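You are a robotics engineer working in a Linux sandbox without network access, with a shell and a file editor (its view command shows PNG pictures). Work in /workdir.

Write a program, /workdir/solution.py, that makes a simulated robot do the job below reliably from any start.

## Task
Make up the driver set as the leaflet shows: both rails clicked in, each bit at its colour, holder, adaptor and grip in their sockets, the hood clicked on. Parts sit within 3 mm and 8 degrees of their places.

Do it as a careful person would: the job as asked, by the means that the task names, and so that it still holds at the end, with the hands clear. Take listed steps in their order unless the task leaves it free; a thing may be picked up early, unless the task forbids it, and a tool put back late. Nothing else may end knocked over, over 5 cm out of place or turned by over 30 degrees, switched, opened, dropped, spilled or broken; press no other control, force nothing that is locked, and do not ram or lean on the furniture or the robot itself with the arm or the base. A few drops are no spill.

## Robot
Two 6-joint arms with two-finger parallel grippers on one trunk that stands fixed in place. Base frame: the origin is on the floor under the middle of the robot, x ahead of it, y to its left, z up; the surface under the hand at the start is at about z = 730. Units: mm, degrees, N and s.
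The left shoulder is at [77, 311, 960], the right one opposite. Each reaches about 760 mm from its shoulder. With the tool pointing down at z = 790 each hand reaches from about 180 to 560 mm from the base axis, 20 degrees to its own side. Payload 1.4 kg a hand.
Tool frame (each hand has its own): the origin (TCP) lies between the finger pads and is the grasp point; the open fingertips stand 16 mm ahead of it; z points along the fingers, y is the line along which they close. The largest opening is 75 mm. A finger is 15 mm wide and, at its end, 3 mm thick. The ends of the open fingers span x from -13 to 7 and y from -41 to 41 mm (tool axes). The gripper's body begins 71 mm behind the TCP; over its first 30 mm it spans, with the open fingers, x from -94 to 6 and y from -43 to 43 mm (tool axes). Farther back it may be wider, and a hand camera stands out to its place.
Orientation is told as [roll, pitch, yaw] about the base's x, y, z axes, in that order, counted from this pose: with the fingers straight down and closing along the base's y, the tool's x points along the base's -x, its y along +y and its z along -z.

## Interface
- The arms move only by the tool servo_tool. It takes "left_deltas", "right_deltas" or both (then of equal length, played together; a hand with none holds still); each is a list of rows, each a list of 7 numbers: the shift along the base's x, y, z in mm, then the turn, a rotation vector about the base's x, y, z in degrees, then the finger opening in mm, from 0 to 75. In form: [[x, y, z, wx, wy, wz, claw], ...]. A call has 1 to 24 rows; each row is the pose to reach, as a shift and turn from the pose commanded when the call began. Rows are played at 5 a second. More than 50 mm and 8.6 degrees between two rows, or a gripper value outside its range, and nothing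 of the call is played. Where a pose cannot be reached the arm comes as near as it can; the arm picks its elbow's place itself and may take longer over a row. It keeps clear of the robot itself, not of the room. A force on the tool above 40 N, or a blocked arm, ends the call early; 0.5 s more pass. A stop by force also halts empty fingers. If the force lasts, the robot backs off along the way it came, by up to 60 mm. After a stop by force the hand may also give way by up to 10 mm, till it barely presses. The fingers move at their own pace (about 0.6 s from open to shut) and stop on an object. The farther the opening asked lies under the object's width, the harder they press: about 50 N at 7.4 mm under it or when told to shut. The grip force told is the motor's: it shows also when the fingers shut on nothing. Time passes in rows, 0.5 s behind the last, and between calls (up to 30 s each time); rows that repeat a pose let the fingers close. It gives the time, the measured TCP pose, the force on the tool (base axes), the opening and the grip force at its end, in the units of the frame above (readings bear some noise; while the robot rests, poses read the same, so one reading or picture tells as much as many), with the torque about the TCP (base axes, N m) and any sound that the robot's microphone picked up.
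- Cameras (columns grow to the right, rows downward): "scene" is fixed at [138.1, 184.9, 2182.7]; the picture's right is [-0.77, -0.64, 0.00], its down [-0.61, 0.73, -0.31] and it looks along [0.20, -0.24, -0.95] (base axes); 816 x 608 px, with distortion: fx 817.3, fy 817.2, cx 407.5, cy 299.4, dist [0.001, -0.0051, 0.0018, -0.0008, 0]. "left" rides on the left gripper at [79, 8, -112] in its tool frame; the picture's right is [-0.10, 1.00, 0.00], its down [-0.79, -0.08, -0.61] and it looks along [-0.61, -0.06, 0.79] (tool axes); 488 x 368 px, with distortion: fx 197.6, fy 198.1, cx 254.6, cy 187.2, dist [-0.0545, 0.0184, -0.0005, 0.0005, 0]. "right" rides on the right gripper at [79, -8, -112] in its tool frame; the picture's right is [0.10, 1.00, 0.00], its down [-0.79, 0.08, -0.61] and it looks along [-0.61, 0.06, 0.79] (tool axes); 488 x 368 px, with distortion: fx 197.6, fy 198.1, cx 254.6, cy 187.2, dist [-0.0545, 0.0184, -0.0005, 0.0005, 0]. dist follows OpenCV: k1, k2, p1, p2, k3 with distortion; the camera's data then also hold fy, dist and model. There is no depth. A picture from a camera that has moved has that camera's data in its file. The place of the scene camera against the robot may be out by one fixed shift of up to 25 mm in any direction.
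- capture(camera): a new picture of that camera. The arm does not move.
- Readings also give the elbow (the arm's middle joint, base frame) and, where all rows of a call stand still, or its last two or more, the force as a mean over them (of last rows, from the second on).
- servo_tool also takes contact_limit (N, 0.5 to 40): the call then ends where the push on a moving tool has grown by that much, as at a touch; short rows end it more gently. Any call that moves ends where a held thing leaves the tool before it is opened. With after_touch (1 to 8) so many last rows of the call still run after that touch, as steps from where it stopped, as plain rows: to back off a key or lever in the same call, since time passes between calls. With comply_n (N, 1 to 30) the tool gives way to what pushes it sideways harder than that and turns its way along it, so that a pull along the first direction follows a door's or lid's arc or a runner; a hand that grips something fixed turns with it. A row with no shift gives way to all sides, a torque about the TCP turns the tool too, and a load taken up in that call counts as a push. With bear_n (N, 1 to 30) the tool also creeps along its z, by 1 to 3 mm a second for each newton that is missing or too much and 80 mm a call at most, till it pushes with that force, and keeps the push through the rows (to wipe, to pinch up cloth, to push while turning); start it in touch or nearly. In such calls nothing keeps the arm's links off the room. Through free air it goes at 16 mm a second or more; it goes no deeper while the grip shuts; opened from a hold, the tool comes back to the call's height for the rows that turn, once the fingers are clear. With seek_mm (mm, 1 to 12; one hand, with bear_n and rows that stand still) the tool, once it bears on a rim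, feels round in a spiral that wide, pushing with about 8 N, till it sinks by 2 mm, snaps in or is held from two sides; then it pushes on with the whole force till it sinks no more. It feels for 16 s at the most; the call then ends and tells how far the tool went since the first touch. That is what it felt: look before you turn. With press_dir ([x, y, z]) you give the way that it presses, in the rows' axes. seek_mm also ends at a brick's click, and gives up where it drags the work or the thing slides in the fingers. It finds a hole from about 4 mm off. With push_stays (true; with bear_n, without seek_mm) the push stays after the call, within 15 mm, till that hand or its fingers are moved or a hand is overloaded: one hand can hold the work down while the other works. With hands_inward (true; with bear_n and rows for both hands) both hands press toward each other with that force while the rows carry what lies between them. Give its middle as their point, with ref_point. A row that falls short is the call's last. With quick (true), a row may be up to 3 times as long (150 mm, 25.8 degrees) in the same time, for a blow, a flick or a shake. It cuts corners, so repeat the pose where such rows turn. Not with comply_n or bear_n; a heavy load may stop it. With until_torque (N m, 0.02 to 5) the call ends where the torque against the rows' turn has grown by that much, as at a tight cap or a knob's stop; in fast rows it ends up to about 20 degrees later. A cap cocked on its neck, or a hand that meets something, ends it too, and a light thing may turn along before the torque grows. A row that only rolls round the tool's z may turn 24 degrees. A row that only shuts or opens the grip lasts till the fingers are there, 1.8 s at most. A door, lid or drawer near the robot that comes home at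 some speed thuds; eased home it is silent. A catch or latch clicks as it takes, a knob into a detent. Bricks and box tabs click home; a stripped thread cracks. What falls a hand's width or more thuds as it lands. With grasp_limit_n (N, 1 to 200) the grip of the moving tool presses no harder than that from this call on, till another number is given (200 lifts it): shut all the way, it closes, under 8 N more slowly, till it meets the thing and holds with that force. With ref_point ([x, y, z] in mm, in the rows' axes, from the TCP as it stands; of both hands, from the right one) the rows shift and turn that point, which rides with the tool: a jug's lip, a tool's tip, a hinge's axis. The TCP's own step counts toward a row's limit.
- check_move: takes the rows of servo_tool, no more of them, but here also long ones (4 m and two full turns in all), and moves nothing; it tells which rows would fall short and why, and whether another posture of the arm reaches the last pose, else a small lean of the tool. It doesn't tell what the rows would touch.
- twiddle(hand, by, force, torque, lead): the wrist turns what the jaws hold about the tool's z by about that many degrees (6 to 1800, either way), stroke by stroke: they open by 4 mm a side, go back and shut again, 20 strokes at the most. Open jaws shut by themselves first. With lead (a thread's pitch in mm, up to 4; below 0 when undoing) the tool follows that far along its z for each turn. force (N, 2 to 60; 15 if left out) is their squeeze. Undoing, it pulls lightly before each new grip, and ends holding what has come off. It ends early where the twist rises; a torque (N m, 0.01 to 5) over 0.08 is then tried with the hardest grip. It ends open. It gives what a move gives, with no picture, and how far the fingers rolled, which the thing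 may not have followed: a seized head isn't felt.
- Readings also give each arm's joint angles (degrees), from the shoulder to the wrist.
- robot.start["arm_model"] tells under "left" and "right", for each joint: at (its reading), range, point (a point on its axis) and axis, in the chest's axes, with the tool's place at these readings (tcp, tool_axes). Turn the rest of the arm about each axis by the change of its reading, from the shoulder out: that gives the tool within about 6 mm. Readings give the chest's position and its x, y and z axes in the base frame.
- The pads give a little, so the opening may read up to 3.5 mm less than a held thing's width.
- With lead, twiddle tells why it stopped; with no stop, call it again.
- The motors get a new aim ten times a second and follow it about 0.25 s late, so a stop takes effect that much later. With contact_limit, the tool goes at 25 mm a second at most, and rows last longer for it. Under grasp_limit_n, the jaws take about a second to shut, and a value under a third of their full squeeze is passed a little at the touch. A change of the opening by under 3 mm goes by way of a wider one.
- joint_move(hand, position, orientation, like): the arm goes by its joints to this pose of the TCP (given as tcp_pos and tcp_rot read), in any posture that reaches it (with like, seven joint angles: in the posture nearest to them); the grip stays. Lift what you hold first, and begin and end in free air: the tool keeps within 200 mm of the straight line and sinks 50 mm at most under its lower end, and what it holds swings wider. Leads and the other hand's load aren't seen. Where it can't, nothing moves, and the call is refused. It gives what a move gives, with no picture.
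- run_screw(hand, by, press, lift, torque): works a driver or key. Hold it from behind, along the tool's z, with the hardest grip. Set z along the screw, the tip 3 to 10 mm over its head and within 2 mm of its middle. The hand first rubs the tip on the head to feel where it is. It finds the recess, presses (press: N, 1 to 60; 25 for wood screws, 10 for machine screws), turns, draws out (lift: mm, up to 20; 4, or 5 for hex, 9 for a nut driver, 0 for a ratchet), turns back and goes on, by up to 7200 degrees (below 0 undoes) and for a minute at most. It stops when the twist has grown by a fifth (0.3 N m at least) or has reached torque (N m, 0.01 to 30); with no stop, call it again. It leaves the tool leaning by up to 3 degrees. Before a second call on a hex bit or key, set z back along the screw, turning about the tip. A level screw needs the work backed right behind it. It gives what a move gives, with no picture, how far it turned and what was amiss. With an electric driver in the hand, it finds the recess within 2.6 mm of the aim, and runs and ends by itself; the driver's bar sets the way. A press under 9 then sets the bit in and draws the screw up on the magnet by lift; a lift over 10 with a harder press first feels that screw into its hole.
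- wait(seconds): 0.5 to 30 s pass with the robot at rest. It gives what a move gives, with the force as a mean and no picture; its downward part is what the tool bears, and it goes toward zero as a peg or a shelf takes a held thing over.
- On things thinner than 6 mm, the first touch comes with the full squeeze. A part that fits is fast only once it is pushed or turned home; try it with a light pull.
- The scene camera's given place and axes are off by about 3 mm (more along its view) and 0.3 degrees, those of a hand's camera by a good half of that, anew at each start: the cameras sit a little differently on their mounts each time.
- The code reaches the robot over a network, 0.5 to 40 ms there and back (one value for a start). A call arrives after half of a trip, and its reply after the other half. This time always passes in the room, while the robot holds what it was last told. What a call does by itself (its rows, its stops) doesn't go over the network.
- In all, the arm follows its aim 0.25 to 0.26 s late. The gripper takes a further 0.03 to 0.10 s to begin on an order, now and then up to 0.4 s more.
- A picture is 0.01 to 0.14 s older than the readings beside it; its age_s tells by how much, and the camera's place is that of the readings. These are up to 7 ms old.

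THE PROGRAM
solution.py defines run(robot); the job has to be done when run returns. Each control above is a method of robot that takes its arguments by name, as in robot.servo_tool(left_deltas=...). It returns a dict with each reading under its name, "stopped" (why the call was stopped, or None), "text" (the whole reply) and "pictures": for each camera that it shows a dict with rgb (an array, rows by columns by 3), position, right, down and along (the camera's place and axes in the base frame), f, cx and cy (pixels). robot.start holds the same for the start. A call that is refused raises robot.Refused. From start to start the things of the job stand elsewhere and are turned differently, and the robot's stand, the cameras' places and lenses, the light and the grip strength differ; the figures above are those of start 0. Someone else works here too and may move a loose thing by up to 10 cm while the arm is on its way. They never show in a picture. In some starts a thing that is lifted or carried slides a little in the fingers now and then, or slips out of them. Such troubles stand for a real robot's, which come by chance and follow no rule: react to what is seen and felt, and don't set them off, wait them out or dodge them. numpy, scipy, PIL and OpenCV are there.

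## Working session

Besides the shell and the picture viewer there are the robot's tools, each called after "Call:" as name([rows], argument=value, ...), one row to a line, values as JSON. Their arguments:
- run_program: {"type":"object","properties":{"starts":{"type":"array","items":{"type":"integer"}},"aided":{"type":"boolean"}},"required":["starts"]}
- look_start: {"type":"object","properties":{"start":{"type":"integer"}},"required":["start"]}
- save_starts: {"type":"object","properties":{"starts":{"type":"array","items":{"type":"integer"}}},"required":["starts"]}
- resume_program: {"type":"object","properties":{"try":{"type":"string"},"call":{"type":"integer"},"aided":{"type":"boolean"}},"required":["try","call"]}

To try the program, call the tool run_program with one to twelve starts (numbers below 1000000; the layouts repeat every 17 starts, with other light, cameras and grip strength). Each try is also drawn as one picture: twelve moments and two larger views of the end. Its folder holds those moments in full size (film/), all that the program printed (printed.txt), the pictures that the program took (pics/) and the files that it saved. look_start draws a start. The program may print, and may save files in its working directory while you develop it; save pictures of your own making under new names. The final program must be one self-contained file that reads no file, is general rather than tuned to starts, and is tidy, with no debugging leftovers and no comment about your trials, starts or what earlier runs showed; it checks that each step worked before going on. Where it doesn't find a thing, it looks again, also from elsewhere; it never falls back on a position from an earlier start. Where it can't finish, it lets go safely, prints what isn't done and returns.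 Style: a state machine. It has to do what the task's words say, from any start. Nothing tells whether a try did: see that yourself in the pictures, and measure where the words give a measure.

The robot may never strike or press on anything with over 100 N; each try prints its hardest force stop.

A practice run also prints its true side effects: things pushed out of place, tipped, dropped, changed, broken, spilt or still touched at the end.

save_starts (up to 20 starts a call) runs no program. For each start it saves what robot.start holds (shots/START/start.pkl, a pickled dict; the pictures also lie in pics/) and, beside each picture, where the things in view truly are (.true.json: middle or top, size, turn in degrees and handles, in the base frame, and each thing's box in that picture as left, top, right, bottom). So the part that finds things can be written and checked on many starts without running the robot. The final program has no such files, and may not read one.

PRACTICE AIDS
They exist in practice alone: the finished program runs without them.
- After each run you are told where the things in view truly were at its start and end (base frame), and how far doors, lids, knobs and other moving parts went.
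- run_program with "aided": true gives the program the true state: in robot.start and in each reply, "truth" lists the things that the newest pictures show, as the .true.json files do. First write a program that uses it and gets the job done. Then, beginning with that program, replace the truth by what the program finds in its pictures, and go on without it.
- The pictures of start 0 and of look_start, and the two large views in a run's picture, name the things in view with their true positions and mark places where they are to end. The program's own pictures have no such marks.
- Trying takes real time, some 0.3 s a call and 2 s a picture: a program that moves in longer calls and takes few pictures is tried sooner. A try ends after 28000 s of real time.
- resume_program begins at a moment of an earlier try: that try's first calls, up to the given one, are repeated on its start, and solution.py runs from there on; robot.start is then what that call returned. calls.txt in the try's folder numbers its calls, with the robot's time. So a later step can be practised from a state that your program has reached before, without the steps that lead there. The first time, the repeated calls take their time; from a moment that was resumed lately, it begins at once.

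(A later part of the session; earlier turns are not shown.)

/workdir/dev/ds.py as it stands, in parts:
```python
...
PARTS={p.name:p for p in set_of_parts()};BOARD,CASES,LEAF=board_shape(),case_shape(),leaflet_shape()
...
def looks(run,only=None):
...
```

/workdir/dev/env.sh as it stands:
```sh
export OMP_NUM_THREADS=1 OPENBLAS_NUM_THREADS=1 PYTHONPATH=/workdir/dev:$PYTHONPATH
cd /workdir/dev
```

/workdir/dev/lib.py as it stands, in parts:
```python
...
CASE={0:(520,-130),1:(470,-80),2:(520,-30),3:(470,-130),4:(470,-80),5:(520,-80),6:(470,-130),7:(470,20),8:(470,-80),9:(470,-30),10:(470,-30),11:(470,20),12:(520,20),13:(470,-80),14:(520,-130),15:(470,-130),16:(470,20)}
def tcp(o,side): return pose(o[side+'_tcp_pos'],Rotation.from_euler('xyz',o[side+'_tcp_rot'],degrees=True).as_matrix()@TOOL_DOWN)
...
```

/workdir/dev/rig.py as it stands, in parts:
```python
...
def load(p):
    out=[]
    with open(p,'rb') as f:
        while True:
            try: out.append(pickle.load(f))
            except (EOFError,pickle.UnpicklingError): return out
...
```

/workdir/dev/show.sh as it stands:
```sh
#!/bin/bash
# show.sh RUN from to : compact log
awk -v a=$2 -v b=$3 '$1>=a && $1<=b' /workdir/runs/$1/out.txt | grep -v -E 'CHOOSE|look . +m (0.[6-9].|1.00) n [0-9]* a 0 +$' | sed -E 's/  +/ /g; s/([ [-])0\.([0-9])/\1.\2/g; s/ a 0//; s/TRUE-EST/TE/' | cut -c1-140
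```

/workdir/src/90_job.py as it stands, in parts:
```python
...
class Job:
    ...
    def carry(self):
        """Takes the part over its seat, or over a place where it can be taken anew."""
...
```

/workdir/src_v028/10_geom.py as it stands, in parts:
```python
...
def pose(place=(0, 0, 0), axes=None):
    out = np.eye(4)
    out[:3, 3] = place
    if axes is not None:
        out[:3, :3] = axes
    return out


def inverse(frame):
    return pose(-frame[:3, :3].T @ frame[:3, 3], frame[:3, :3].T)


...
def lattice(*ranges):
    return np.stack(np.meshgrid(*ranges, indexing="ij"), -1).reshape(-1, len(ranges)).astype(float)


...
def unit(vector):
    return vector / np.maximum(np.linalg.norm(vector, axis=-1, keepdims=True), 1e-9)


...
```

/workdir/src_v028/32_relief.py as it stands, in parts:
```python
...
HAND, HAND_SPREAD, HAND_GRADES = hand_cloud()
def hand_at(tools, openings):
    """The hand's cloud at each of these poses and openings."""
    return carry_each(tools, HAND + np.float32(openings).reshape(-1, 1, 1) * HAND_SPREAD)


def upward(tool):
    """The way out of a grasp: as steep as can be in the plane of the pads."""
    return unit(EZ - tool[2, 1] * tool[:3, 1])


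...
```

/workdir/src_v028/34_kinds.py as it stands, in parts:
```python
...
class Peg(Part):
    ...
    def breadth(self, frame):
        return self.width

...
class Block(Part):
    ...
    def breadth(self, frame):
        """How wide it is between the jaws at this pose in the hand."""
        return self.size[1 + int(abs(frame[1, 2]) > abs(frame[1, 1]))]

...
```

```bash
cd /workdir; cat src/50_arm.py; cat src/25_parts.py | head -70
```

```text
# ---------------------------------------------------------------------------------------------
# One arm. "tool" is the pose that the motors tell, "true" the pose that the pictures have shown.
# ---------------------------------------------------------------------------------------------

LAG = np.array([0.27, 1.42, 0.72, 0.68, 0.72, 0.68])        # how far friction holds each joint back
DROOP = np.array([0.0, 0.2, 0.05, 0.0, 0.0, 0.0])           # where in that band gravity leaves it
TRAIL = np.array([0.0, 0.0, 0.0, 0.5, 0.5, 0.5])            # by how many rows the wrist is later than the arm
STICTION = np.array([0.5, 0.6, 0.35, 0.2, 0.1, 0.1])        # what a tap needs beyond the lag to move a joint
TAP_GAIN = np.array([2.0, 1.5, 2.0, 2.5, 3.3, 3.3])         # and beyond that for each degree of the step
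JERK = np.array([0.11, 0.15, 0.2, 0.08, 0.05, 0.05])        # how uncertain that step is
SPRING = np.array([70.0, 70.0, 70.0, 10.0, 10.0, 10.0])     # the joints' stiffness, N m per radian
WIDE_OPEN = 75.0
Pace = collections.namedtuple("Pace", "most gather shed")   # a row's length, and how fast that grows and shrinks
CROSSING, RISING, SINKING, CREEPING = Pace(1, 0.4, 0.16), Pace(0.6, 0.045, 0.3), Pace(0.6, 0.2, 0.035), Pace(0.07, 0, 0)


class Setback(Exception):
    """A step did not go as planned."""


class Sag:
    """Learns from pictures how far the hand truly is from its readings, posture by posture."""

    STEADY = np.array([0.8, 1.0, 1.2, 2.0, 1.8, 1.8]) ** 2
    CHANGING = np.array([0.25, 0.5, 0.6, 0.9, 0.7, 0.5]) ** 2
    SLACK = np.array([0.15, 0.1, 0.1, 0.2, 0.1, 0.1]) ** 2
    SHIFT = np.diag([12.0, 12.0, 4.0, 0.0, 0.0, 0.0]) ** 2
    FRAME = np.diag([3.0, 3.0, 3.0, 0.3, 0.3, 0.3]) ** 2
    SPAN = np.array([45.0, 35.0, 45.0, 45.0, 40.0, 70.0])

    def __init__(self, chain):
        self.chain = chain
        self.travel = 0.0
        self.looks = []
        self.shift = np.zeros(3)            # the part of the error that no posture changes

    def site(self, angles, travel):
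        return angles[None], self.chain.rates(angles)[None], np.array([travel])

    def likeness(self, these, those):
        (qa, ja, ta), (qb, jb, tb) = these, those
        near = np.exp(-0.5 * np.sum(((qa[:, None] - qb) / self.SPAN) ** 2, axis=2))[..., None]
        recent = np.exp(-np.abs(ta[:, None] - tb) / 4.0)[..., None]
        joints = self.STEADY + near * self.CHANGING + recent * self.SLACK
        blocks = np.einsum("aij,abj,bkj->aibk", ja, joints, jb)
        blocks += (0.5 + 0.5 * near[:, None]) * self.FRAME[None, :, None, :] + self.SHIFT[None, :, None, :]
        return blocks.reshape(6 * len(qa), 6 * len(qb))

    def learn(self, angles, error, spread):
        if len(self.looks) >= 45:
            older = self.sites[0][:-3] / self.SPAN
            gaps = np.linalg.norm(older[:, None] - older, axis=2) + 99 * np.tri(len(older))
            del self.looks[gaps.min(1).argmin()]
        self.looks.append((self.site(angles, self.travel), error, spread))
        sites, errors, spreads = zip(*self.looks)
        self.sites = [np.concatenate(column) for column in zip(*sites)]
        self.inverse = np.linalg.inv(self.likeness(self.sites, self.sites) + block_diag(*spreads))
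        self.weights = self.inverse @ np.concatenate(errors)
        self.shift = ((self.SHIFT + 0.75 * self.FRAME) @ self.weights.reshape(-1, 6).sum(0))[:3]

    def expect(self, angles, travel=0.0):
        """The likely error at these angles, reached after that much more travel, and its covariance."""
        here = self.site(angles, self.travel + travel)
        own = self.likeness(here, here)
        if not self.looks:
            return np.zeros(6), own
        shared = self.likeness(here, self.sites)
        return shared @ self.weights, own - shared @ self.inverse @ shared.T


class Arm:
    def __init__(self, robot, side):
        self.robot, self.side = robot, side
        self.chain = Chain(robot.start, side)
        self.sag = Sag(self.chain)
        self.angles, self.heard = self.chain.zero, ""
        self.take(robot.start)
        self.command, self.claw = self.angles, min(self.opening, WIDE_OPEN)
        self.bias, self.stickier = np.zeros(6), np.zeros((3, 6))
        self.mount = inverse(self.tool) @ camera_pose(robot.start["pictures"][side])
        self.calibrated, self.adrift, self.parked, self.load = False, False, False, None

    def take(self, reply):
        rot = Rotation.from_euler("xyz", reply[self.side + "_tcp_rot"], degrees=True).as_matrix()
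        self.note(pose(reply[self.side + "_tcp_pos"], rot @ TOOL_DOWN),
                  np.array(reply[self.side + "_joint angles"])[JOINTS])
        self.opening = reply[self.side + "_opening"]
        self.heard += str(reply.get("heard", ""))
        self.force = np.array(reply[self.side + "_contact_force"])  #D

    def note(self, tool, rough):
        """Sharpens the rounded joint angles with the tool's pose."""
        rates = self.chain.rates(rough)
        angles = rough + np.linalg.solve(rates.T @ rates + np.eye(6),
                                         rates.T @ step_between(self.chain.forward(rough), tool))
        self.sag.travel += np.abs(angles - self.angles).max()
        self.angles, self.tool = angles, self.chain.forward(angles)
        self.true = nudged(self.tool, self.sag.expect(angles)[0])

    def solve(self, frames):
        """Rough joint angles for true poses, and the room that they leave."""
        return self.chain.solve(shifted(frames, -self.sag.shift))

    def angles_for(self, frame):
        """The joint readings at which the hand truly has this pose."""
        angles = self.solve(frame)[0]
        for _ in range(3):
            error = self.sag.expect(angles, np.abs(angles - self.angles).max())[0]
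            angles = self.chain.solve(nudged(frame, -error))[0]
        return angles

    def send(self, commands, claws=None):
        """Plays joint commands, with more rows put between any two that lie too far apart."""
        claws = np.broadcast_to(self.claw if claws is None else claws, len(commands)).clip(0, WIDE_OPEN)
        rows = [(self.command, self.claw)]
        for command, claw in zip(np.clip(commands, self.chain.low + 0.3, self.chain.high - 0.3), claws):
            step = step_between(*self.chain.forward(np.array([rows[-1][0], command])))
            count = int(max(length(step[:3]) / 46, length(step[3:]) / 8.0)) + 1
            rows += [(between, float(claw)) for between in np.linspace(rows[-1][0], command, count + 1)[1:]]
        for first in range(1, len(rows), 24):
            some, aim = rows[first:first + 24], self.chain.forward(self.command)
            deltas = [step_between(aim, self.chain.forward(command)).tolist() + [claw] for command, claw in some]
            reply = self.robot.servo_tool(**{self.side + "_deltas": deltas})
            self.take(reply)
            self.command, self.claw = some[-1]
            if reply["stopped"]:
                self.command, self.bias, self.adrift = self.angles, np.zeros(6), True
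                raise Setback(reply["stopped"])

    def rows_along(self, path, pace):
        """Commands for a path of joint angles: paced, and set ahead of each joint by its friction."""
        path = np.array([self.angles] + list(path))
        frames = self.chain.forward(path)
        steps = np.array([step_between(a, b) for a, b in zip(frames, frames[1:])])
        cost = np.hypot(np.linalg.norm(steps[:, :3], axis=1) / 42, np.linalg.norm(steps[:, 3:], axis=1) / 7.5)
        along, marks = np.r_[0, np.cumsum(cost + 1e-6)], [0]
        while marks[-1] < along[-1]:
            count = np.arange(np.count_nonzero(marks) + 1)
            marks = np.cumsum(np.minimum(pace.most, 0.07 + np.minimum(pace.gather * count, pace.shed * count[::-1])))
        marks = marks * along[-1] / marks[-1]
        wanted = np.array([np.interp(marks, along, column) for column in path.T]).T
        lead, rows = np.clip(self.command - self.bias - self.angles + DROOP, -LAG, LAG), []
        for before, angles, after in zip(np.vstack([path[0], wanted]), wanted, np.vstack([wanted[1:], wanted[-1]])):
            lead = np.clip(lead + 8 * (angles - before), -LAG, LAG)
            rows.append(angles + lead - DROOP + TRAIL * (after - angles))
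        return rows

    def line(self, start, goal):
        """Joint angles along the straight line between two postures."""
        first, last = self.chain.forward(np.array([start, goal]))
        step = step_between(first, last)
        shares = np.linspace(0, 1, int(length(step[:3]) / 10 + length(step[3:]) / 3) + 2)
        return list(self.chain.solve([nudged(first, step * share) for share in shares])[0][1:])

    def move(self, frames, pace, claw=None):
        """Takes the hand along straight lines through these true poses."""
        path = [self.angles]
        for frame in frames:
            path += self.line(path[-1], self.angles_for(frame))
        rows = self.rows_along(path[1:], pace)
        self.bias, self.parked = np.zeros(6), False
        self.send(rows + [rows[-1], 0.3 * rows[-1] + 0.7 * (path[-1] - DROOP)], claw)
        if length(step_between(self.tool, self.chain.forward(path[-1]))[:3]) > 18:
            self.adrift = True
            raise Setback("the hand fell short")

    def tap(self, step):
        """Turns joints by small steps: a short jolt frees each, and for a longer step a pull follows it."""
        way, size, start = np.sign(step).astype(int), np.abs(step), self.angles
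        lag = LAG + self.stickier[way, range(6)]
        rest = np.where(way, start + step - DROOP, self.command)
        jolt = np.where(way, start - DROOP + way * (lag + STICTION + TAP_GAIN * np.minimum(size, 0.35)), rest)
        pull = rest + way * lag * (size > 0.45)
        self.send([jolt] + [pull, pull] * int(size.max() > 0.45) + [rest])
        short = np.clip(size - way * (self.angles - start), -0.3, 0.3)
        self.stickier[way, range(6)] = np.clip(lag - LAG + short, -0.6, 0.9)

    def trim(self, point, wish, weights, near):
        """Makes a small step (shift of a point on the tool, turn) by those joints that can make it most exactly.
        Tells how much of it is left."""
        rates, start = weights @ self.chain.rates(self.angles, point - self.sag.shift), self.angles
        for _ in range(8):
            left, best = weights @ wish - rates @ (self.angles - start), (np.inf, None)
            for chosen in itertools.product((0.0, 1.0), repeat=6):
                some = rates * chosen
                step = np.linalg.solve(some.T @ some + 0.02 * np.eye(6), some.T @ left)
                cost = np.sum((some @ step - left) ** 2) + np.sum((some * JERK) ** 2)
                best = min(best, (cost, step * (np.abs(step) > 0.03)), key=lambda pair: pair[0])
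            if left @ left - best[0] < near ** 2:
                break
            self.tap(best[1])
        log("  trimmed", weights @ wish - rates @ (self.angles - start))  #D
        return length(weights @ wish - rates @ (self.angles - start))

    def swing(self, point):
        """How a point of the tool moves for a degree of the shoulder alone."""
        return self.chain.rates(self.angles, point - self.sag.shift)[:3, 1]

    def dip(self, point, depth):
        """Lowers a point by the shoulder alone, so that it keeps to its arc however the joints stick."""
        rows = self.rows_along([self.angles - np.eye(6)[1] * depth / self.swing(point)[2]], CREEPING)
        self.send(rows + rows[-1:] * 2)

    def press(self, point, step, force, claw=None):
        """Moves a point of the tool by a step (shift, turn about it) while it pushes down with this force."""
        goal = nudged(pose(point), np.asarray(step, float)) @ pose(-point) @ self.true
        target = self.angles + self.solve(goal)[0] - self.solve(self.true)[0]
        rates = np.degrees(self.chain.rates(self.angles, point - self.sag.shift)[2]) / 1000
        bias = np.degrees(-force * rates / SPRING)
        rows = self.rows_along(self.line(self.angles, target), CREEPING)
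        rows += [rows[-1]] * 2
        shares = np.minimum(np.arange(1, len(rows) + 1) / (len(rows) - 1), 1)[:, None]
        rows, self.bias = rows + self.bias + shares * (bias - self.bias), bias
        self.send(rows, None if claw is None else np.interp(range(len(rows)), (0, len(rows) - 2), (self.claw, claw)))

    def relax(self):
        self.bias = np.zeros(6)
        self.send([self.angles])

    def set_claw(self, claw):
        self.send([self.command], claw)

    def reset_aim(self, frame):
        """Goes to a pose in free air by a call that makes the commanded pose known again."""
        command = np.clip(self.angles_for(frame), self.chain.low + 2, self.chain.high - 2) - DROOP
        aim = self.chain.forward(command)
        rot = Rotation.from_matrix(aim[:3, :3] @ TOOL_DOWN).as_euler("xyz", degrees=True)
        self.take(self.robot.joint_move(hand=self.side, position=aim[:3, 3].tolist(), orientation=rot.tolist(),
                                        like=np.insert(command, 2, 0).tolist()))
        self.command, self.bias, self.adrift = command, np.zeros(6), False

    def picture(self):
        """A view from the hand's camera, at the pose that is expected and with the play that this has."""
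        reply = self.robot.capture(camera=self.side)
        picture = reply["pictures"][self.side]
        self.heard += str(reply.get("heard", ""))
        view = View(picture, self.true, self.mount)
        view.play = np.linalg.inv(2 * self.sag.expect(self.angles)[1] + np.diag([0.5, 0.5, 0.5, 0.2, 0.2, 0.2]) ** 2)
        return view

    def learn(self, view):
        """Takes in what the picture itself, without the expectation, tells of the hand's pose."""
        weight = np.linalg.inv(view.spread)
        spread = np.linalg.inv(weight - view.play + stiffness([30, 30, 30, 10, 10, 10]))
        error = step_between(self.tool, self.true) + spread @ weight @ step_between(self.true, view.frame)
        self.sag.learn(self.angles, error, spread + np.diag([0.05, 0.05, 0.05, 0.02, 0.02, 0.02]) ** 2)
        self.true = view.frame


# ---------------------------------------------------------------------------------------------
# The things of the job. The board's and the case's origin is under the middle of the case, with
# the colour patches toward +x; a part's origin is the middle of its foot.
# ---------------------------------------------------------------------------------------------

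WOOD, BROWN, BROWN_SIDE = (175, 145, 95), (120, 85, 54), (70, 43, 21)
TEAL, TEAL_SIDE, DARK, STEEL = (25, 41, 42), (15, 24, 22), (18, 17, 16), (42, 34, 26)
UNKNOWN = (78, 100, 92)                     # taken for whatever no model covers: the table's colour
COLOURS = {"red": ((171, 38, 38), (110, 17, 12)), "orange": ((219, 110, 45), (142, 58, 14)),       # top, side
           "yellow": ((224, 188, 36), (158, 120, 14)), "green": ((45, 108, 45), (39, 86, 32)),
           "blue": ((34, 68, 135), (27, 46, 90)), "purple": ((83, 49, 115), (52, 27, 63)),
           "pink": ((215, 126, 143), (155, 80, 90)), "white": ((225, 222, 205), (180, 172, 150))}
BIT_PLACES = dict(zip(COLOURS, (80.0, 58.0, 36.0, 14.0, -14.0, -36.0, -58.0, -80.0)))
RACK_HOLES = [(x, y) for x in (-20, 40) for y in (180, 220, 260, 300)]
STAND_HOLES = [(-35, -180), (-35, -235)]
BOARD_X, BOARD_Y, BOARD_THICK = (-100, 180), (-400, 400), 10.0
PLATE, RAIL_X, SOCKET_X, LIP_X = 5.9, 7.0, -16.5, -5.0


def spot(width, height, at=(0, 0), trust=1.0):
    """A round hole, as it looks from above."""
    return rod(width, (height, height + 0.05), DARK, None, at, trust)


def board_shape():
    pieces = [box(BOARD_X, BOARD_Y, (-BOARD_THICK, 0), WOOD, (120, 90, 50), 2.0),
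              box(about(-87, 14), about(333.5, 107), (0, 0.05), (205, 200, 190)),
              box(about(-35, 28), about(-207.5, 105), (0, 13.9), BROWN, BROWN_SIDE)]
    pieces += [box(about(x, 28), about(240, 170), (0, 13.9), BROWN, BROWN_SIDE) for x in (-20, 40)]
    pieces += [spot(8.5, 13.9, at) for at in RACK_HOLES + STAND_HOLES]
    for a, b in itertools.product((1, -1), repeat=2):
        pieces += [box(sorted((a * 50, a * 25)), sorted((b * 113, b * 105)), (0, 3.2), BROWN, BROWN_SIDE),
                   box(sorted((a * 50, a * 42)), sorted((b * 113, b * 88)), (0, 3.2), BROWN, BROWN_SIDE)]
    return Shape(pieces)


def case_shape():
    pieces = [box(about(0, 82), about(0, 208), (0, PLATE), TEAL, TEAL_SIDE)]
    pieces += [box(about(34.1, 13.2), about(y, 17.3), (PLATE, PLATE + 0.05), COLOURS[name][0])
               for name, y in BIT_PLACES.items()]
    for y, top, side in ((60, (170, 170, 170), (35, 50, 52)), (0, (160, 135, 45), (35, 42, 20))):
        at = (SOCKET_X, y)
        pieces += [rod(15, (PLATE, 17.9), side, None, at, 0), rod(15, (17.9, 18.9), top, side, at),
                   hexagon(7, (18.9, 18.95), DARK, None, at)]
    at, top, side = (SOCKET_X, -60.1), (190, 90, 55), (120, 50, 28)
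    pieces += [rod(25.3, (PLATE, 15.5), top, side, at, 0.3), rod(25.3, (15.5, 17.5), top, side, at),
               rod(21.2, (17.5, 17.55), (95, 38, 20), None, at)]
    walls = [((-32, -30), (-97.5, 97.5), 12.1), ((20, 22), (-97.5, 97.5), 12.1), ((-32, 22), (95.5, 97.5), 12.1),
             ((-32, 22), (-97.5, -95.5), 12.1), ((-3.4, -1.4), (-93, 93), 11), ((15.4, 17.4), (-93, 93), 11)]
    pieces += [box(x, y, (PLATE, top), TEAL, (19, 36, 41), 0.3) for x, y, top in walls]
    return Shape(pieces)


def rail_shape():
    holes = [hexagon(8, (14, 14.05), (25, 25, 27), None, (x, 0), corner=30) for x in (-33, -11, 11, 33)]
    return Shape([box(about(0, 88), about(0, 16), (0, 14), (98, 101, 101), (56, 53, 48))] + holes)


def bit_shape(colours):
    return Shape([rod(6.9, (0, 23), (120, 118, 115), STEEL, trust=0.6), rod(11.9, (23, 37.7), *colours),
                  rod((6.6, 4.5), (37.7, 49.5), (75, 68, 58), trust=0.1)])


def held_bit_shape(colours):
    """Between the fingers its top is in shade and its shank mirrors the board."""
    return Shape([rod(6.9, (0, 23), (88, 78, 62), trust=0.4), rod(11.9, (23, 37.7), (42, 38, 38), colours[1]),
                  rod((6.6, 4.5), (37.7, 49.5), DARK, trust=0.3)])
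```

```bash
cd /workdir; . dev/env.sh; ./show.sh 030_start59 100 170 | grep -v -E 'align|trimmed' | head -90
```

```text
100 SURVEY rail right
102 SURVEY rail right
104 SURVEY rail right
106 found holder [-35.0 -235.2 27.0] [.00 -.00 1.00] .50 .93 False True
106 SURVEY rail right
108 found rail [203.4 59.8 -2.0] [-.00 -1.00 -.00] .25 .79 False False
108 face [-1.00 .02 .00] .58 .04
108 face [.00 -.00 1.00] .77 .02
108 APPROACH rail right
108 pick right l35 t-28 False [18.2]
111 doubt rail 93.00 .77
111 found rail [202.7 59.0 -2.0] [-.00 -1.00 -.00] .50 .77 False False
111 face [.00 -.00 1.00] .70 .02
111 GRASP rail right
117 floor -10.59 -3.34 [-2.9 -.90 5.5]
118 floor -.30 -3.64 [-2.6 -.40 7.5]
121 shut 12.90 [-12.9 7.0 22.6]
123 look r m .87 n 421 held .26 TE [1.7 2.7 -6.0] tilt 60/63
123 lifted 12.90
123 CARRY rail right
123 way 19.28 [-75.0 20.0 8.0] l34 t0 [115.4]
125 look r m .93 n 662 held .41 TE [1.06 2.1 -5.3] tilt 87/89
125 slid rail [.70 -.17 3.5 -.02 -.86 -.12] .41 .61 50.00 54.00
125 slid rail [1.13 .01 1.7 .07 .02 -.10] .61 .78 54.00 53.00
125 CARRY rail right
125 way 11.95 [-170.0 180.0 -10.0] l33 t-55 [33.4]
127 look r m .94 n 138 held .28 TE [-1.39 1.19 .86] tilt 34/35
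127 SET_DOWN rail right
129 look r m .94 n 150 held .46 TE [-.34 3.3 .09] tilt 33/35
131 LET_GO rail right
136 found rail [-168.3 193.7 -2.0] [-.00 -1.00 -.00] .40 .97 False False
136 face [.00 .00 1.00] .66 .02
136 EXAMINE rail right
140 doubt rail 77.00 .93
140 found rail [-167.8 195.5 -1.9] [-.00 -1.00 -.00] .38 .93 False False
140 face [.00 .00 1.00] .90 .02
142 doubt rail 99.00 .94
142 found rail [-168.1 195.9 -1.9] [-.00 1.00 -.00] .50 .95 False False
142 face [.00 -.00 1.00] .91 .02
145 doubt rail 93.00 .91
145 found rail [-168.5 195.2 -1.9] [-.00 1.00 -.00] .43 .91 False False
145 face [.00 -.00 1.00] .91 .02
145 APPROACH rail right
145 pick right l20 t0 False [46.3]
150 doubt rail 73.00 .96
150 found rail [-168.4 194.5 -1.9] [-.00 1.00 .00] .50 .96 False False
150 face [.00 .00 1.00] .80 .02
150 GRASP rail right
155 shut 12.90 [-4.4 -7.0 23.8]
157 look r m .93 n 206 held .83 TE [.87 .51 .41] tilt 90/91
157 lifted 12.90
157 CARRY rail right
157 way 11.19 [-170.0 140.0 -10.0] l20 t55 [59.4]
159 look r m .81 n 367 held .18 TE [-.18 -1.6 .75] tilt 145/35
159 SET_DOWN rail right
161 look r m .52 n 80 held .69 TE [.69 -2.5 .15] tilt 146/35
164 LET_GO rail right
169 FIND rail right
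169 SURVEY rail right
```

```bash
cd /workdir; sed -n 70,116p src/25_parts.py; cat src/32_relief.py
```

```text
def holder_shape():
    """Its body mirrors what is around it; the shank and the hole in its top show best."""
    return Shape([rod(6.9, (0, 22), (120, 118, 115), (50, 38, 24)), rod(12, (22, 53), (190, 190, 190), (127, 105, 73), trust=0.15),
                  rod(12, (53, 54), (225, 220, 205), (127, 105, 73), trust=0.4), spot(7.2, 54, trust=1.5)])


def adaptor_shape():
    return Shape([rod(7, (0, 21.7), (160, 130, 45), (98, 62, 12)), rod(12.8, (21.7, 34.9), (160, 130, 45), (105, 69, 13)),
                  rod(7.2, (34.9, 45), (180, 155, 65), (103, 66, 11), trust=0.1)])


def grip_shape():
    orange = (125, 51, 23)
    return Shape([rod((17, 20.3), (0, 5), orange), rod(20.3, (5, 13), orange), rod(20.6, (13, 25), (18, 16, 15)),
                  rod(20.3, (25, 28), orange), rod((20.3, 14.5), (28, 37), orange),
                  rod(10.9, (37, 50), (150, 165, 185), (55, 60, 58)), spot(7, 50)])


def hood_shape():
    """The clear walls hardly show; its red rim and its label do."""
    red, rim = (150, 70, 50), (0, 1.7)
    return Shape([box((-101, 101), (-29.7, -27.7), rim, red), box((-101, 101), (27.7, 29.7), rim, red),
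                  box((-101, -99), (-29.7, 29.7), rim, red), box((99, 101), (-29.7, 29.7), rim, red),
                  box(about(0, 61), about(0, 16.4), (60.1, 60.2), (52, 72, 76))],
                 [box(about(x, 25), about(0, 58), (0, 60), DARK) for x in np.arange(-87.5, 88, 25)])


def leaflet_shape():
    """The sloping sheet; its origin is the middle of its lower edge."""
    sheet, stand = (Piece(*([(x, y, z) for x, z in ((0, 0), (148, 261), (149, 261), (back, 0))] for y in (-212, 212)),
                          (215, 210, 195)) for back in (1, 149))
    return Shape([sheet], [stand])


def finger_shape(opening):
    """The fingers as the hand's camera sees them, and a mask over the gripper's body."""
    grey = (52, 52, 54)
    pieces = [box((-100, 12), about(0, max(96, opening + 60)), (-135, -44), grey, None, 0)]
    for s in (1, -1):
        rings = [[(near, s * (opening / 2 + inner), z), (near, s * (opening / 2 + outer), z),
                  (far, s * (opening / 2 + outer), z), (far, s * (opening / 2 + inner), z)]
                 for z, near, far, inner, outer in ((14.1, 7.6, -4.3, -0.4, 2.5), (-12.2, 7.3, -28.3, 0.2, 7.3),
                                                    (-44.5, 6.7, -60, 1.0, 21.3))]
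        pieces += [Piece(rings[0], rings[1], grey), Piece(rings[1], rings[2], grey)]
    return Shape(pieces)


# ---------------------------------------------------------------------------------------------
# Free room: a map of heights, and the hand as a cloud of points.
# ---------------------------------------------------------------------------------------------

TIP, TIP_HALF, TIP_THICK = 16.2, 7.3, 3.5   # a fingertip: ahead of the TCP, half its width, its thickness
TRUNK = 200.0, 850.0                        # how far forward and how high the robot's stand is kept clear
MARGINS = ((1, 0.2), (3, 2.5), (9, 8.0), (20, 18.0))        # grades of clearance: sideways, upward


class Relief:
    """How high things stand around the board, as it is and widened by each grade of clearance."""

    def __init__(self, board, bodies):
        self.corner = np.r_[board.frame[:2, 3] - (400, 750), 0]
        self.height = np.full((850, 1500), board.frame[2, 3] - BOARD_THICK, np.float32)
        self.height[:max(int(TRUNK[0] - self.corner[0]), 0)] = TRUNK[1]
        for body in bodies:
            for piece in body.shape.bulk:
                self.add(piece, shifted(body.frame, -self.corner))
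        grown, done, self.grades = self.height, 0, []
        for sideways, upward in MARGINS:
            size = (2 * (sideways - done) + 1,) * 2
            grown = cv2.dilate(grown, cv2.getStructuringElement(cv2.MORPH_ELLIPSE if sideways < 10 else 0, size))
            self.grades.append(grown + np.float32(upward))
            done = sideways
        self.grades = np.array(self.grades)

    def add(self, piece, frame):
        corners = carry(frame, piece.corners)
        low = np.clip(np.floor(corners[:, :2].min(0)), 0, self.height.shape).astype(int)
        high = np.clip(np.ceil(corners[:, :2].max(0)) + 1, 0, self.height.shape).astype(int)
        if (high <= low).any():
            return
        covered = np.zeros(high - low, np.uint8)
        cv2.fillConvexPoly(covered, cv2.convexHull(np.int32((corners[:, 1::-1] - low[::-1]) * 8)), 1, cv2.LINE_8, 3)
        x, y = np.ogrid[low[0]:high[0], low[1]:high[1]]
        top = np.full(covered.shape, corners[:, 2].max())
        for normal, offset in zip(piece.normals @ frame[:3, :3].T, piece.offsets):
            if normal[2] > 0.3:
                top = np.minimum(top, (offset + normal @ frame[:3, 3] - normal[0] * x - normal[1] * y) / normal[2])
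        patch = self.height[low[0]:high[0], low[1]:high[1]]
        np.maximum(patch, top, out=patch, where=covered > 0, casting="unsafe")

    def cells(self, points):
        at = np.clip(points[..., :2] - np.float32(self.corner[:2] - 0.5), 0, np.float32(self.height.shape) - 1)
        return at[..., 0].astype(np.int32), at[..., 1].astype(np.int32)

    def under(self, points):
        return self.height[self.cells(points)]

    def touches(self, points, grade):
        """Which points lack the clearance of their grade."""
        return points[..., 2] < self.grades[(grade, *self.cells(points))]

    def laid(self, part, frame):
        """The pose in which a part comes to rest from this one, lowered and tipped."""
        points, centre = carry(frame, part.shape.skin), carry(frame, part.middle)
        points = points[points[:, 2] < min(centre[2], points[:, 2].min() + 12)]
        rise, to_x, to_y = linprog([1, 0, 0], -np.c_[np.ones(len(points)), points[:, :2] - centre[:2]],
                                   points[:, 2] - self.under(points), bounds=[(None, None), (-0.5, 0.5), (-0.5, 0.5)]).x
        return nudged(pose(centre), np.r_[0, 0, rise, np.degrees([to_y, -to_x, 0])]) @ pose(-centre) @ frame


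def hand_cloud():
    """Points on the shut hand, how each moves with the opening, and the grade of clearance it needs."""
    points, sides, grades = [], [], []
    depths, fars, thicks = (-44.5, -12.2, 0, 10, TIP), (-60, -28.3, -17, -8.5, -TIP_HALF), (21.3, 7.3, 5, 3.6, TIP_THICK)
    for side, z in itertools.product((1, -1), (TIP, 12, 7, 2, -4, -12, -22, -33, -44.5)):
        far, thick = np.interp(z, depths, fars), np.interp(z, depths, thicks)
        across = np.linspace(TIP_HALF, far, 4 if z > 0 else 5)
        ring = [(x, side * thick, z) for x in across] + [(x, 0, z) for x in across[[0, -1]]]
        points, sides, grades = points + ring, sides + [side / 2] * len(ring), grades + [int(z < -5)] * len(ring)
    body = [(x, y, z) for x, y, z in lattice(np.linspace(-94, 8, 6), np.linspace(-46, 46, 5), (-64, -100))
            if abs(y) > 40 or abs(x + 43) > 45]
    body += [(50 * np.cos(a) - 44, 50 * np.sin(a), z) for a, z in lattice(np.arange(8) * np.pi / 4, (-140, -190, -240))]
    body += [(79, 0, -112) + turn(-EY * 37.6) @ corner for corner in lattice((-17, 17), (-25, 0, 25), (-22, 3))]
    body += [(25, 0, -145), (55, 0, -135)]
    return (np.float32(points + body), np.float32(np.outer(sides + [0] * len(body), EY)),
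            np.array(grades + [2] * len(body)))


HAND, HAND_SPREAD, HAND_GRADES = hand_cloud()


def hand_at(tools, openings):
    """The hand's cloud at each of these poses and openings."""
    return carry_each(tools, HAND + np.float32(openings).reshape(-1, 1, 1) * HAND_SPREAD)


def upward(tool):
    """The way out of a grasp: as steep as can be in the plane of the pads."""
    return unit(EZ - tool[2, 1] * tool[:3, 1])


def opened(tools, gap):
    """Where a hand with sloping jaws has to be so that its lower finger stays put as they open."""
    return shifted(tools, gap * np.clip(tools[..., 2:3, 1] / 0.25, -1, 1) * tools[..., :3, 1])
```

```bash
cd /workdir; . dev/env.sh; cat > t77.py <<'EOF'
# geometry at releases on an edge
from ds import *
import re
cases=[('028_start25',127),('028_start25',148),('028_start31',75),('028_start32',123),('028_start65',144),('030_start59',131),('030_start59',164),('030_start59',191),('030_start59',218),('030_start59',243),('030_start59',270)]
for run,n in cases:
    C=load(f'/workdir/runs/{run}/calls.pkl')
    last=[x for x in looks(run) if x[0]['n']<n][-1]
    s,v,B,K,T=last;side=s['side'];k=s['n']
    rail=[b for b,p in zip(K,s['parts']) if p[0]=='rail' and p[2]][0]
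    tool=s['frame'];F=tool@rail.frame
    s0=int(run.split('start')[1])%17;M=s['fixed'][0]@pose(-np.array(CASE[s0]+(740,)))
    tt=[t for t in C[k][2]['truth'] if t['name']=='bit rail'];tt=min(tt,key=lambda t:np.linalg.norm(carry(M,t['centre'])-F[:3,3]))
    cen=carry(M,tt['centre']);est=carry(F,(0,0,7))
    rel=carry(inverse(s['fixed'][0]),est);floor=s['fixed'][0][2,3]-(10 if rel[0]<-100 or rel[0]>180 else 0)
    corners=carry(F,lattice((-44,44),(-8,8),(0,14)))+(cen-est)
    H=hand_at(tool[None],[PARTS['rail'].breadth(rail.frame)])[0]
    d=tcp(C[n-1][2],side)[:3,3]-tcp(C[k][2],side)[:3,3]
    d2=tcp(C[n+1][2],side)[:3,3]-tcp(C[k][2],side)[:3,3]
    tips=H[HAND[:,2]>16];lo=tips[tips[:,2].argmin()]
    u=unit(upward(tool)*(1,1,0))
    ends=[corners[:4,2].min()-floor,corners[4:,2].min()-floor]
    print(run[1:3],run[9:],n,'edge h',np.round(np.array(ends)+d[2],1),'tip h %.1f body h %.1f'%(lo[2]-floor+d[2],H[HAND_GRADES==2][:,2].min()-floor+d[2]),'press dz %.1f open dz %.1f'%(d[2],d2[2]-d[2]),'tip-centre u %.1f'%((lo-cen)@u),'along %.0f'%((lo-cen)@F[:3,0]),'u.len %.2f'%(u@F[:3,0]),np.round(rel))
EOF
python3 t77.py
```

```text
Traceback (most recent call last):
  File "/workdir/dev/t77.py", line 17, in <module>
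    d=tcp(C[n-1][2],side)[:3,3]-tcp(C[k][2],side)[:3,3]
      ~~~^^^^^^^^^^^^^^^^
  File "/workdir/dev/lib.py", line 6, in tcp
    def tcp(o,side): return pose(o[side+'_tcp_pos'],Rotation.from_euler('xyz',o[side+'_tcp_rot'],degrees=True).as_matrix()@TOOL_DOWN)
                                 ~^^^^^^^^^^^^^^^^^
KeyError: 'left_tcp_pos'
```

```bash
cd /workdir; . dev/env.sh; sed -i "s/d=tcp(C\[n-1\]\[2\],side)\[:3,3\]-tcp(C\[k\]\[2\],side)\[:3,3\]/P=lambda j:tcp([c[2] for c in C[:j+1] if side+'_tcp_pos' in c[2]][-1],side)[:3,3];d=P(n)-P(k)/; s/d2=tcp.*/d2=P(n+2)-P(k);print([c[0][:4] for c in C[k:n+4]],k,end=' ') if 0 else 0/" t77.py; python3 t77.py; python3 - <<'EOF'
from ds import *
C=load('/workdir/runs/030_start59/calls.pkl')
for k in range(127,137): print(k,C[k][0],[ (a,len(b)) for a,b in C[k][1].items()],C[k][2].get('right_tcp_pos'),C[k][2].get('right_opening'),C[k][2].get('right_contact_force'),C[k][2].get('heard'))
EOF
```

```text
28 25 127 edge h [-0.8 -0.8] tip h 2.1 body h 14.7 press dz -3.5 open dz 2.9 tip-centre u 6.1 along -5 u.len -0.01 [103. -19.  14.]
28 25 148 edge h [-1.  -1.2] tip h 3.1 body h 13.7 press dz -3.8 open dz 2.2 tip-centre u 9.5 along 5 u.len -0.00 [101. -19.  14.]
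28 31 75 edge h [ 0.3 -0.9] tip h 1.6 body h 15.0 press dz -1.0 open dz 3.0 tip-centre u 6.5 along -5 u.len -0.01 [-69.  59.  11.]
28 32 123 edge h [-1.8 -0.8] tip h 2.2 body h 17.6 press dz -4.0 open dz 2.3 tip-centre u 7.5 along -15 u.len 0.02 [105.  18.  13.]
28 65 144 edge h [-1.  -0.6] tip h 2.1 body h 17.6 press dz -2.5 open dz 2.1 tip-centre u 8.1 along 5 u.len 0.00 [-169.  -99.    2.]
30 59 131 edge h [-1.  0.] tip h 1.0 body h 10.3 press dz -1.2 open dz 3.5 tip-centre u 8.6 along 24 u.len 0.01 [-169.  177.    1.]
30 59 164 edge h [-0.1 -0.7] tip h 2.6 body h 16.0 press dz -4.1 open dz 2.1 tip-centre u 6.5 along 12 u.len -0.02 [-169.  141.    4.]
30 59 191 edge h [-0.6 -0.5] tip h 0.8 body h 6.2 press dz -2.2 open dz 3.3 tip-centre u 5.7 along 6 u.len 0.00 [-169.   20.    3.]
30 59 218 edge h [-1.1 -0.2] tip h -0.7 body h 5.0 press dz -2.3 open dz 3.5 tip-centre u 6.3 along -4 u.len 0.02 [-167.  180.    1.]
30 59 243 edge h [-0.3 -0.5] tip h 1.2 body h 6.6 press dz -2.0 open dz 3.1 tip-centre u 6.7 along 14 u.len -0.00 [-169.   20.    2.]
30 59 270 edge h [ 0.2 -1. ] tip h -1.5 body h 4.1 press dz -2.0 open dz 5.9 tip-centre u 3.7 along -1 u.len -0.03 [ 99. -20.  11.]
127 capture [('camera', 5)] None None None None
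128 servo_tool [('right_deltas', 13)] [312.2, 81.9, 759.2] 12.9 [-0.8, -1.0, 1.7] None
129 capture [('camera', 5)] None None None None
130 servo_tool [('right_deltas', 4)] [309.7, 86.0, 761.6] 12.9 [-0.1, -0.1, 1.9] None
131 servo_tool [('right_deltas', 4)] [308.5, 86.1, 758.0] 12.9 [-1.9, -2.8, 4.3] None
132 servo_tool [('right_deltas', 1)] [308.2, 86.6, 758.4] 12.9 [-0.1, 0.1, 0.3] None
133 servo_tool [('right_deltas', 1)] [309.1, 88.0, 761.5] 21.1 [0.6, 0.7, 0.2] None
134 servo_tool [('right_deltas', 7)] [300.2, 75.2, 760.5] 21.1 [-0.6, 0.1, -0.8] None
135 servo_tool [('right_deltas', 14)] [293.7, 63.0, 878.0] 21.1 [0.8, 1.0, -1.0] None
136 capture [('camera', 5)] None None None None
```

```bash
cd /workdir; ls runs/030_start59 | head -20; sed -n '188,198p' runs/030_start59/calls.txt | cut -c1-150; cat > /workdir/solution.py <<'EOF'
import sys,pickle,numpy as np
sys.path.insert(0,'/workdir/dev')
from rig import load
def run(robot):
    C=load('/workdir/runs/030_start59/calls.pkl')
    def look(tag):
        r=robot.capture(camera='right')
        print(tag,[(np.round(t['centre'],1).tolist(),t.get('tilt',0)) for t in r['truth'] if t['name']=='bit rail'])
    print(robot.start.get('right_tcp_pos'),C[191][2].get('right_tcp_pos'))
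    look('start')
    for k in (192,193,194):
        r=robot.servo_tool(**C[k][1]);print(k,r['right_tcp_pos'],r['right_opening'],r['right_contact_force']);look(k)
EOF
. dev/env.sh; python3 - <<'EOF'
from ds import *
C=load('/workdir/runs/030_start59/calls.pkl')
for k in range(189,196): print(k,C[k][0],[ (a,len(b)) for a,b in C[k][1].items()],C[k][2].get('right_tcp_pos'),C[k][2].get('right_opening'),C[k][2].get('t'))
print(np.round(C[194][1]['right_deltas'],1))
EOF
```

```text
calls.pkl
calls.txt
film
film.png
out.txt
pics
printed.txt
shots.pkl
solution.py
188 407.1 s capture
189 410.6 s servo_tool
190 410.6 s capture
191 411.9 s servo_tool
192 412.6 s servo_tool
193 413.9 s servo_tool
194 415.8 s servo_tool
195 419.1 s servo_tool
196 419.1 s capture
197 431.2 s servo_tool
198 436.6 s servo_tool
189 servo_tool [('right_deltas', 13)] [304.3, -73.9, 751.2] 14.8 410.6
190 capture [('camera', 5)] None None None
191 servo_tool [('right_deltas', 3)] [304.1, -73.7, 749.0] 14.8 411.9
192 servo_tool [('right_deltas', 1)] [304.2, -73.6, 749.5] 14.8 412.6
193 servo_tool [('right_deltas', 1)] [303.5, -72.7, 752.3] 23.0 413.9
194 servo_tool [('right_deltas', 7)] [310.5, -84.5, 750.9] 23.0 415.8
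195 servo_tool [('right_deltas', 14)] [320.3, -98.8, 866.4] 23.0 419.1
[[  0.6  -2.9   1.    1.    0.6   0.5  23. ]
 [  0.1  -5.4  -0.1   1.3   1.1   0.6  23. ]
 [  1.6  -7.8  -0.1   1.3   1.1   0.5  23. ]
 [  3.  -10.3  -0.    1.3   1.1   0.5  23. ]
 [  6.2 -12.2   0.1   1.4   0.9   0.3  23. ]
 [  6.2 -12.2   0.1   1.4   0.9   0.3  23. ]
 [  7.2 -11.4   3.1   1.1   0.3   0.2  23. ]]
```

Call:
resume_program(try="030_start59", call=191, aided=true)

```text
start 59: the program ran to its end; ended at 416 s after 7 calls; force stops 0; side effects: none; picture: runs/031_start59/film.png
truly, at the start (base frame, mm): red collar bit middle [510.0, 180.0, 765.0], turned -90.0 degrees; orange collar bit middle [450.0, 140.0, 765.0], turned -90.0 degrees; yellow collar bit middle [510.0, 100.0, 765.0], turned -90.0 degrees; green collar bit middle [450.0, 220.0, 765.0], turned -90.0 degrees; blue collar bit middle [450.0, 100.0, 765.0], turned -90.0 degrees; purple collar bit middle [510.0, 140.0, 765.0], turned -90.0 degrees; pink collar bit middle [450.0, 180.0, 765.0], turned -90.0 degrees; white collar bit middle [510.0, 220.0, 765.0], turned -90.0 degrees; silver bit holder middle [435.0, -315.0, 767.0], turned -90.0 degrees; gold socket adaptor middle [457.0, -231.0, 762.0], turned -36.0 degrees; stubby grip middle [379.0, -408.0, 765.0], turned 50.0 degrees; bit rail middle [673.0, -21.0, 738.0], turned -92.0 degrees; bit rail middle [605.0, -118.0, 747.0], turned -56.0 degrees; clear hood middle [530.0, -335.0, 770.0], turned -90.0 degrees; driver case middle [470.0, -80.0, 749.0], turned -90.0 degrees; driver set board middle [510.0, -80.0, 742.0], turned -90.0 degrees
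truly, at the end (base frame, mm): red collar bit middle [510.0, 180.0, 765.0], turned -90.0 degrees; orange collar bit middle [450.0, 140.0, 765.0], turned -90.0 degrees; yellow collar bit middle [510.0, 100.0, 765.0], turned -90.0 degrees; green collar bit middle [450.0, 220.0, 765.0], turned -90.0 degrees; blue collar bit middle [450.0, 100.0, 765.0], turned -90.0 degrees; purple collar bit middle [510.0, 140.0, 765.0], turned -90.0 degrees; pink collar bit middle [450.0, 180.0, 765.0], turned -90.0 degrees; white collar bit middle [510.0, 220.0, 765.0], turned -90.0 degrees; stubby grip middle [379.0, -408.0, 765.0], turned 50.0 degrees; bit rail middle [296.0, -49.0, 737.0], turned -150.0 degrees; bit rail middle [477.0, -33.0, 753.0], turned 90.0 degrees; clear hood middle [530.0, -335.0, 770.0], turned -90.0 degrees; driver case middle [470.0, -80.0, 749.0], turned -90.0 degrees; driver set board middle [510.0, -80.0, 742.0], turned -90.0 degrees; blue plug middle [458.0, 622.0, 736.0], turned -90.0 degrees
[304.0, -73.6, 749.4] [304.1, -73.7, 749.0]
start [([302.0, -60.0, 740.0], 118), ([477.0, -33.0, 753.0], 0)]
192 [304.1, -73.5, 749.9] 14.8 [0.6, 0.0, 1.1]
192 [([302.0, -60.0, 740.0], 118), ([477.0, -33.0, 753.0], 0)]
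193 [303.4, -72.6, 752.7] 23.0 [1.1, -0.1, 0.1]
193 [([296.0, -49.0, 737.0], 180), ([477.0, -33.0, 753.0], 0)]
194 [311.1, -84.7, 751.1] 23.0 [-0.9, 0.4, 0.2]
194 [([296.0, -49.0, 737.0], 180), ([477.0, -33.0, 753.0], 0)]
```

```bash
cd /workdir; cat > /workdir/solution.py <<'EOF'
import sys,pickle,numpy as np
sys.path.insert(0,'/workdir/dev')
from rig import load
def run(robot):
    C=load('/workdir/runs/030_start59/calls.pkl')
    def look(tag):
        r=robot.capture(camera='right')
        print(tag,[(np.round(t['centre'],1).tolist(),t.get('tilt',0)) for t in r['truth'] if t['name']=='bit rail'][:1])
    r=robot.servo_tool(**C[192][1])
    for c in (15.5,19,23):
        r=robot.servo_tool(right_deltas=[[0]*6+[c]]);print(c,r['right_tcp_pos'],r['right_opening'],r['right_finger_force'],r['right_contact_force'],r['t']);look(c)
    r=robot.servo_tool(**C[194][1]);look(194)
EOF
```

```text
(no output)
```

Call:
resume_program(try="030_start59", call=191, aided=true)

```text
start 59: the program ran to its end; ended at 418 s after 9 calls; force stops 0; side effects: none; picture: runs/032_start59/film.png
truly, at the start (base frame, mm): red collar bit middle [510.0, 180.0, 765.0], turned -90.0 degrees; orange collar bit middle [450.0, 140.0, 765.0], turned -90.0 degrees; yellow collar bit middle [510.0, 100.0, 765.0], turned -90.0 degrees; green collar bit middle [450.0, 220.0, 765.0], turned -90.0 degrees; blue collar bit middle [450.0, 100.0, 765.0], turned -90.0 degrees; purple collar bit middle [510.0, 140.0, 765.0], turned -90.0 degrees; pink collar bit middle [450.0, 180.0, 765.0], turned -90.0 degrees; white collar bit middle [510.0, 220.0, 765.0], turned -90.0 degrees; silver bit holder middle [435.0, -315.0, 767.0], turned -90.0 degrees; gold socket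 adaptor middle [457.0, -231.0, 762.0], turned -36.0 degrees; stubby grip middle [379.0, -408.0, 765.0], turned 50.0 degrees; bit rail middle [673.0, -21.0, 738.0], turned -92.0 degrees; bit rail middle [605.0, -118.0, 747.0], turned -56.0 degrees; clear hood middle [530.0, -335.0, 770.0], turned -90.0 degrees; driver case middle [470.0, -80.0, 749.0], turned -90.0 degrees; driver set board middle [510.0, -80.0, 742.0], turned -90.0 degrees
truly, at the end (base frame, mm): red collar bit middle [510.0, 180.0, 765.0], turned -90.0 degrees; orange collar bit middle [450.0, 140.0, 765.0], turned -90.0 degrees; yellow collar bit middle [510.0, 100.0, 765.0], turned -90.0 degrees; green collar bit middle [450.0, 220.0, 765.0], turned -90.0 degrees; blue collar bit middle [450.0, 100.0, 765.0], turned -90.0 degrees; purple collar bit middle [510.0, 140.0, 765.0], turned -90.0 degrees; pink collar bit middle [450.0, 180.0, 765.0], turned -90.0 degrees; white collar bit middle [510.0, 220.0, 765.0], turned -90.0 degrees; stubby grip middle [379.0, -408.0, 765.0], turned 50.0 degrees; bit rail middle [297.0, -52.0, 737.0], turned -151.0 degrees; bit rail middle [477.0, -33.0, 753.0], turned 90.0 degrees; clear hood middle [530.0, -335.0, 770.0], turned -90.0 degrees; driver case middle [470.0, -80.0, 749.0], turned -90.0 degrees; driver set board middle [510.0, -80.0, 742.0], turned -90.0 degrees; blue plug middle [458.0, 622.0, 736.0], turned -90.0 degrees
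15.5 [302.6, -73.1, 751.1] 15.6 0.0 [-0.2, -0.3, 0.8] 413.8
15.5 [([297.0, -52.0, 737.0], 180)]
19 [302.7, -73.3, 751.1] 18.3 0.1 [-0.1, -0.3, 0.5] 415.0
19 [([297.0, -52.0, 737.0], 180)]
23 [302.7, -73.3, 751.4] 23.4 0.0 [-0.3, -0.6, 0.8] 415.9
23 [([297.0, -52.0, 737.0], 180)]
194 [([297.0, -52.0, 737.0], 180)]
```

```bash
cd /workdir; cat > /workdir/solution.py <<'EOF'
import sys,pickle,numpy as np
sys.path.insert(0,'/workdir/dev')
from rig import load
def run(robot):
    C=load('/workdir/runs/030_start59/calls.pkl')
    def look(tag):
        r=robot.capture(camera='right')
        print(tag,[(np.round(t['centre'],1).tolist(),t.get('tilt',0)) for t in r['truth'] if t['name']=='bit rail'][:1])
    r=robot.servo_tool(**C[192][1]);print(r['right_tcp_pos'],r['right_opening'],r['right_finger_force'])
    for c,kw in ((0,dict(grasp_limit_n=10)),(0,dict(grasp_limit_n=2)),(23,dict(grasp_limit_n=200))):
        r=robot.servo_tool(right_deltas=[[0]*6+[c]],**kw);print(c,r['right_tcp_pos'],r['right_opening'],r['right_finger_force'],r['right_contact_force'],r['t']);look(c)
    r=robot.servo_tool(**C[194][1]);look(194)
EOF
```

```text
(no output)
```

Call:
resume_program(try="030_start59", call=191, aided=true)

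```text
start 59: the program ran to its end; ended at 418 s after 9 calls; force stops 0; side effects: none; picture: runs/033_start59/film.png
truly, at the start (base frame, mm): red collar bit middle [510.0, 180.0, 765.0], turned -90.0 degrees; orange collar bit middle [450.0, 140.0, 765.0], turned -90.0 degrees; yellow collar bit middle [510.0, 100.0, 765.0], turned -90.0 degrees; green collar bit middle [450.0, 220.0, 765.0], turned -90.0 degrees; blue collar bit middle [450.0, 100.0, 765.0], turned -90.0 degrees; purple collar bit middle [510.0, 140.0, 765.0], turned -90.0 degrees; pink collar bit middle [450.0, 180.0, 765.0], turned -90.0 degrees; white collar bit middle [510.0, 220.0, 765.0], turned -90.0 degrees; silver bit holder middle [435.0, -315.0, 767.0], turned -90.0 degrees; gold socket adaptor middle [457.0, -231.0, 762.0], turned -36.0 degrees; stubby grip middle [379.0, -408.0, 765.0], turned 50.0 degrees; bit rail middle [673.0, -21.0, 738.0], turned -92.0 degrees; bit rail middle [605.0, -118.0, 747.0], turned -56.0 degrees; clear hood middle [530.0, -335.0, 770.0], turned -90.0 degrees; driver case middle [470.0, -80.0, 749.0], turned -90.0 degrees; driver set board middle [510.0, -80.0, 742.0], turned -90.0 degrees
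truly, at the end (base frame, mm): red collar bit middle [510.0, 180.0, 765.0], turned -90.0 degrees; orange collar bit middle [450.0, 140.0, 765.0], turned -90.0 degrees; yellow collar bit middle [510.0, 100.0, 765.0], turned -90.0 degrees; green collar bit middle [450.0, 220.0, 765.0], turned -90.0 degrees; blue collar bit middle [450.0, 100.0, 765.0], turned -90.0 degrees; purple collar bit middle [510.0, 140.0, 765.0], turned -90.0 degrees; pink collar bit middle [450.0, 180.0, 765.0], turned -90.0 degrees; white collar bit middle [510.0, 220.0, 765.0], turned -90.0 degrees; stubby grip middle [379.0, -408.0, 765.0], turned 50.0 degrees; bit rail middle [305.0, -64.0, 738.0], turned -150.0 degrees; bit rail middle [477.0, -33.0, 753.0], turned 90.0 degrees; clear hood middle [530.0, -335.0, 770.0], turned -90.0 degrees; driver case middle [470.0, -80.0, 749.0], turned -90.0 degrees; driver set board middle [510.0, -80.0, 742.0], turned -90.0 degrees; blue plug middle [458.0, 622.0, 736.0], turned -90.0 degrees
[304.1, -73.5, 749.9] 14.8 53.0
0 [304.1, -73.6, 749.9] 15.6 13.6 [1.7, 0.3, -0.3] 413.4
0 [([302.0, -60.0, 740.0], 118)]
0 [304.1, -73.6, 749.9] 16.0 6.4 [1.3, 0.7, -0.7] 414.6
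0 [([302.0, -60.0, 740.0], 118)]
23 [303.7, -73.0, 751.8] 22.6 0.0 [0.8, 0.8, 0.3] 415.6
23 [([302.0, -60.0, 740.0], 115)]
194 [([305.0, -64.0, 738.0], 90)]
```

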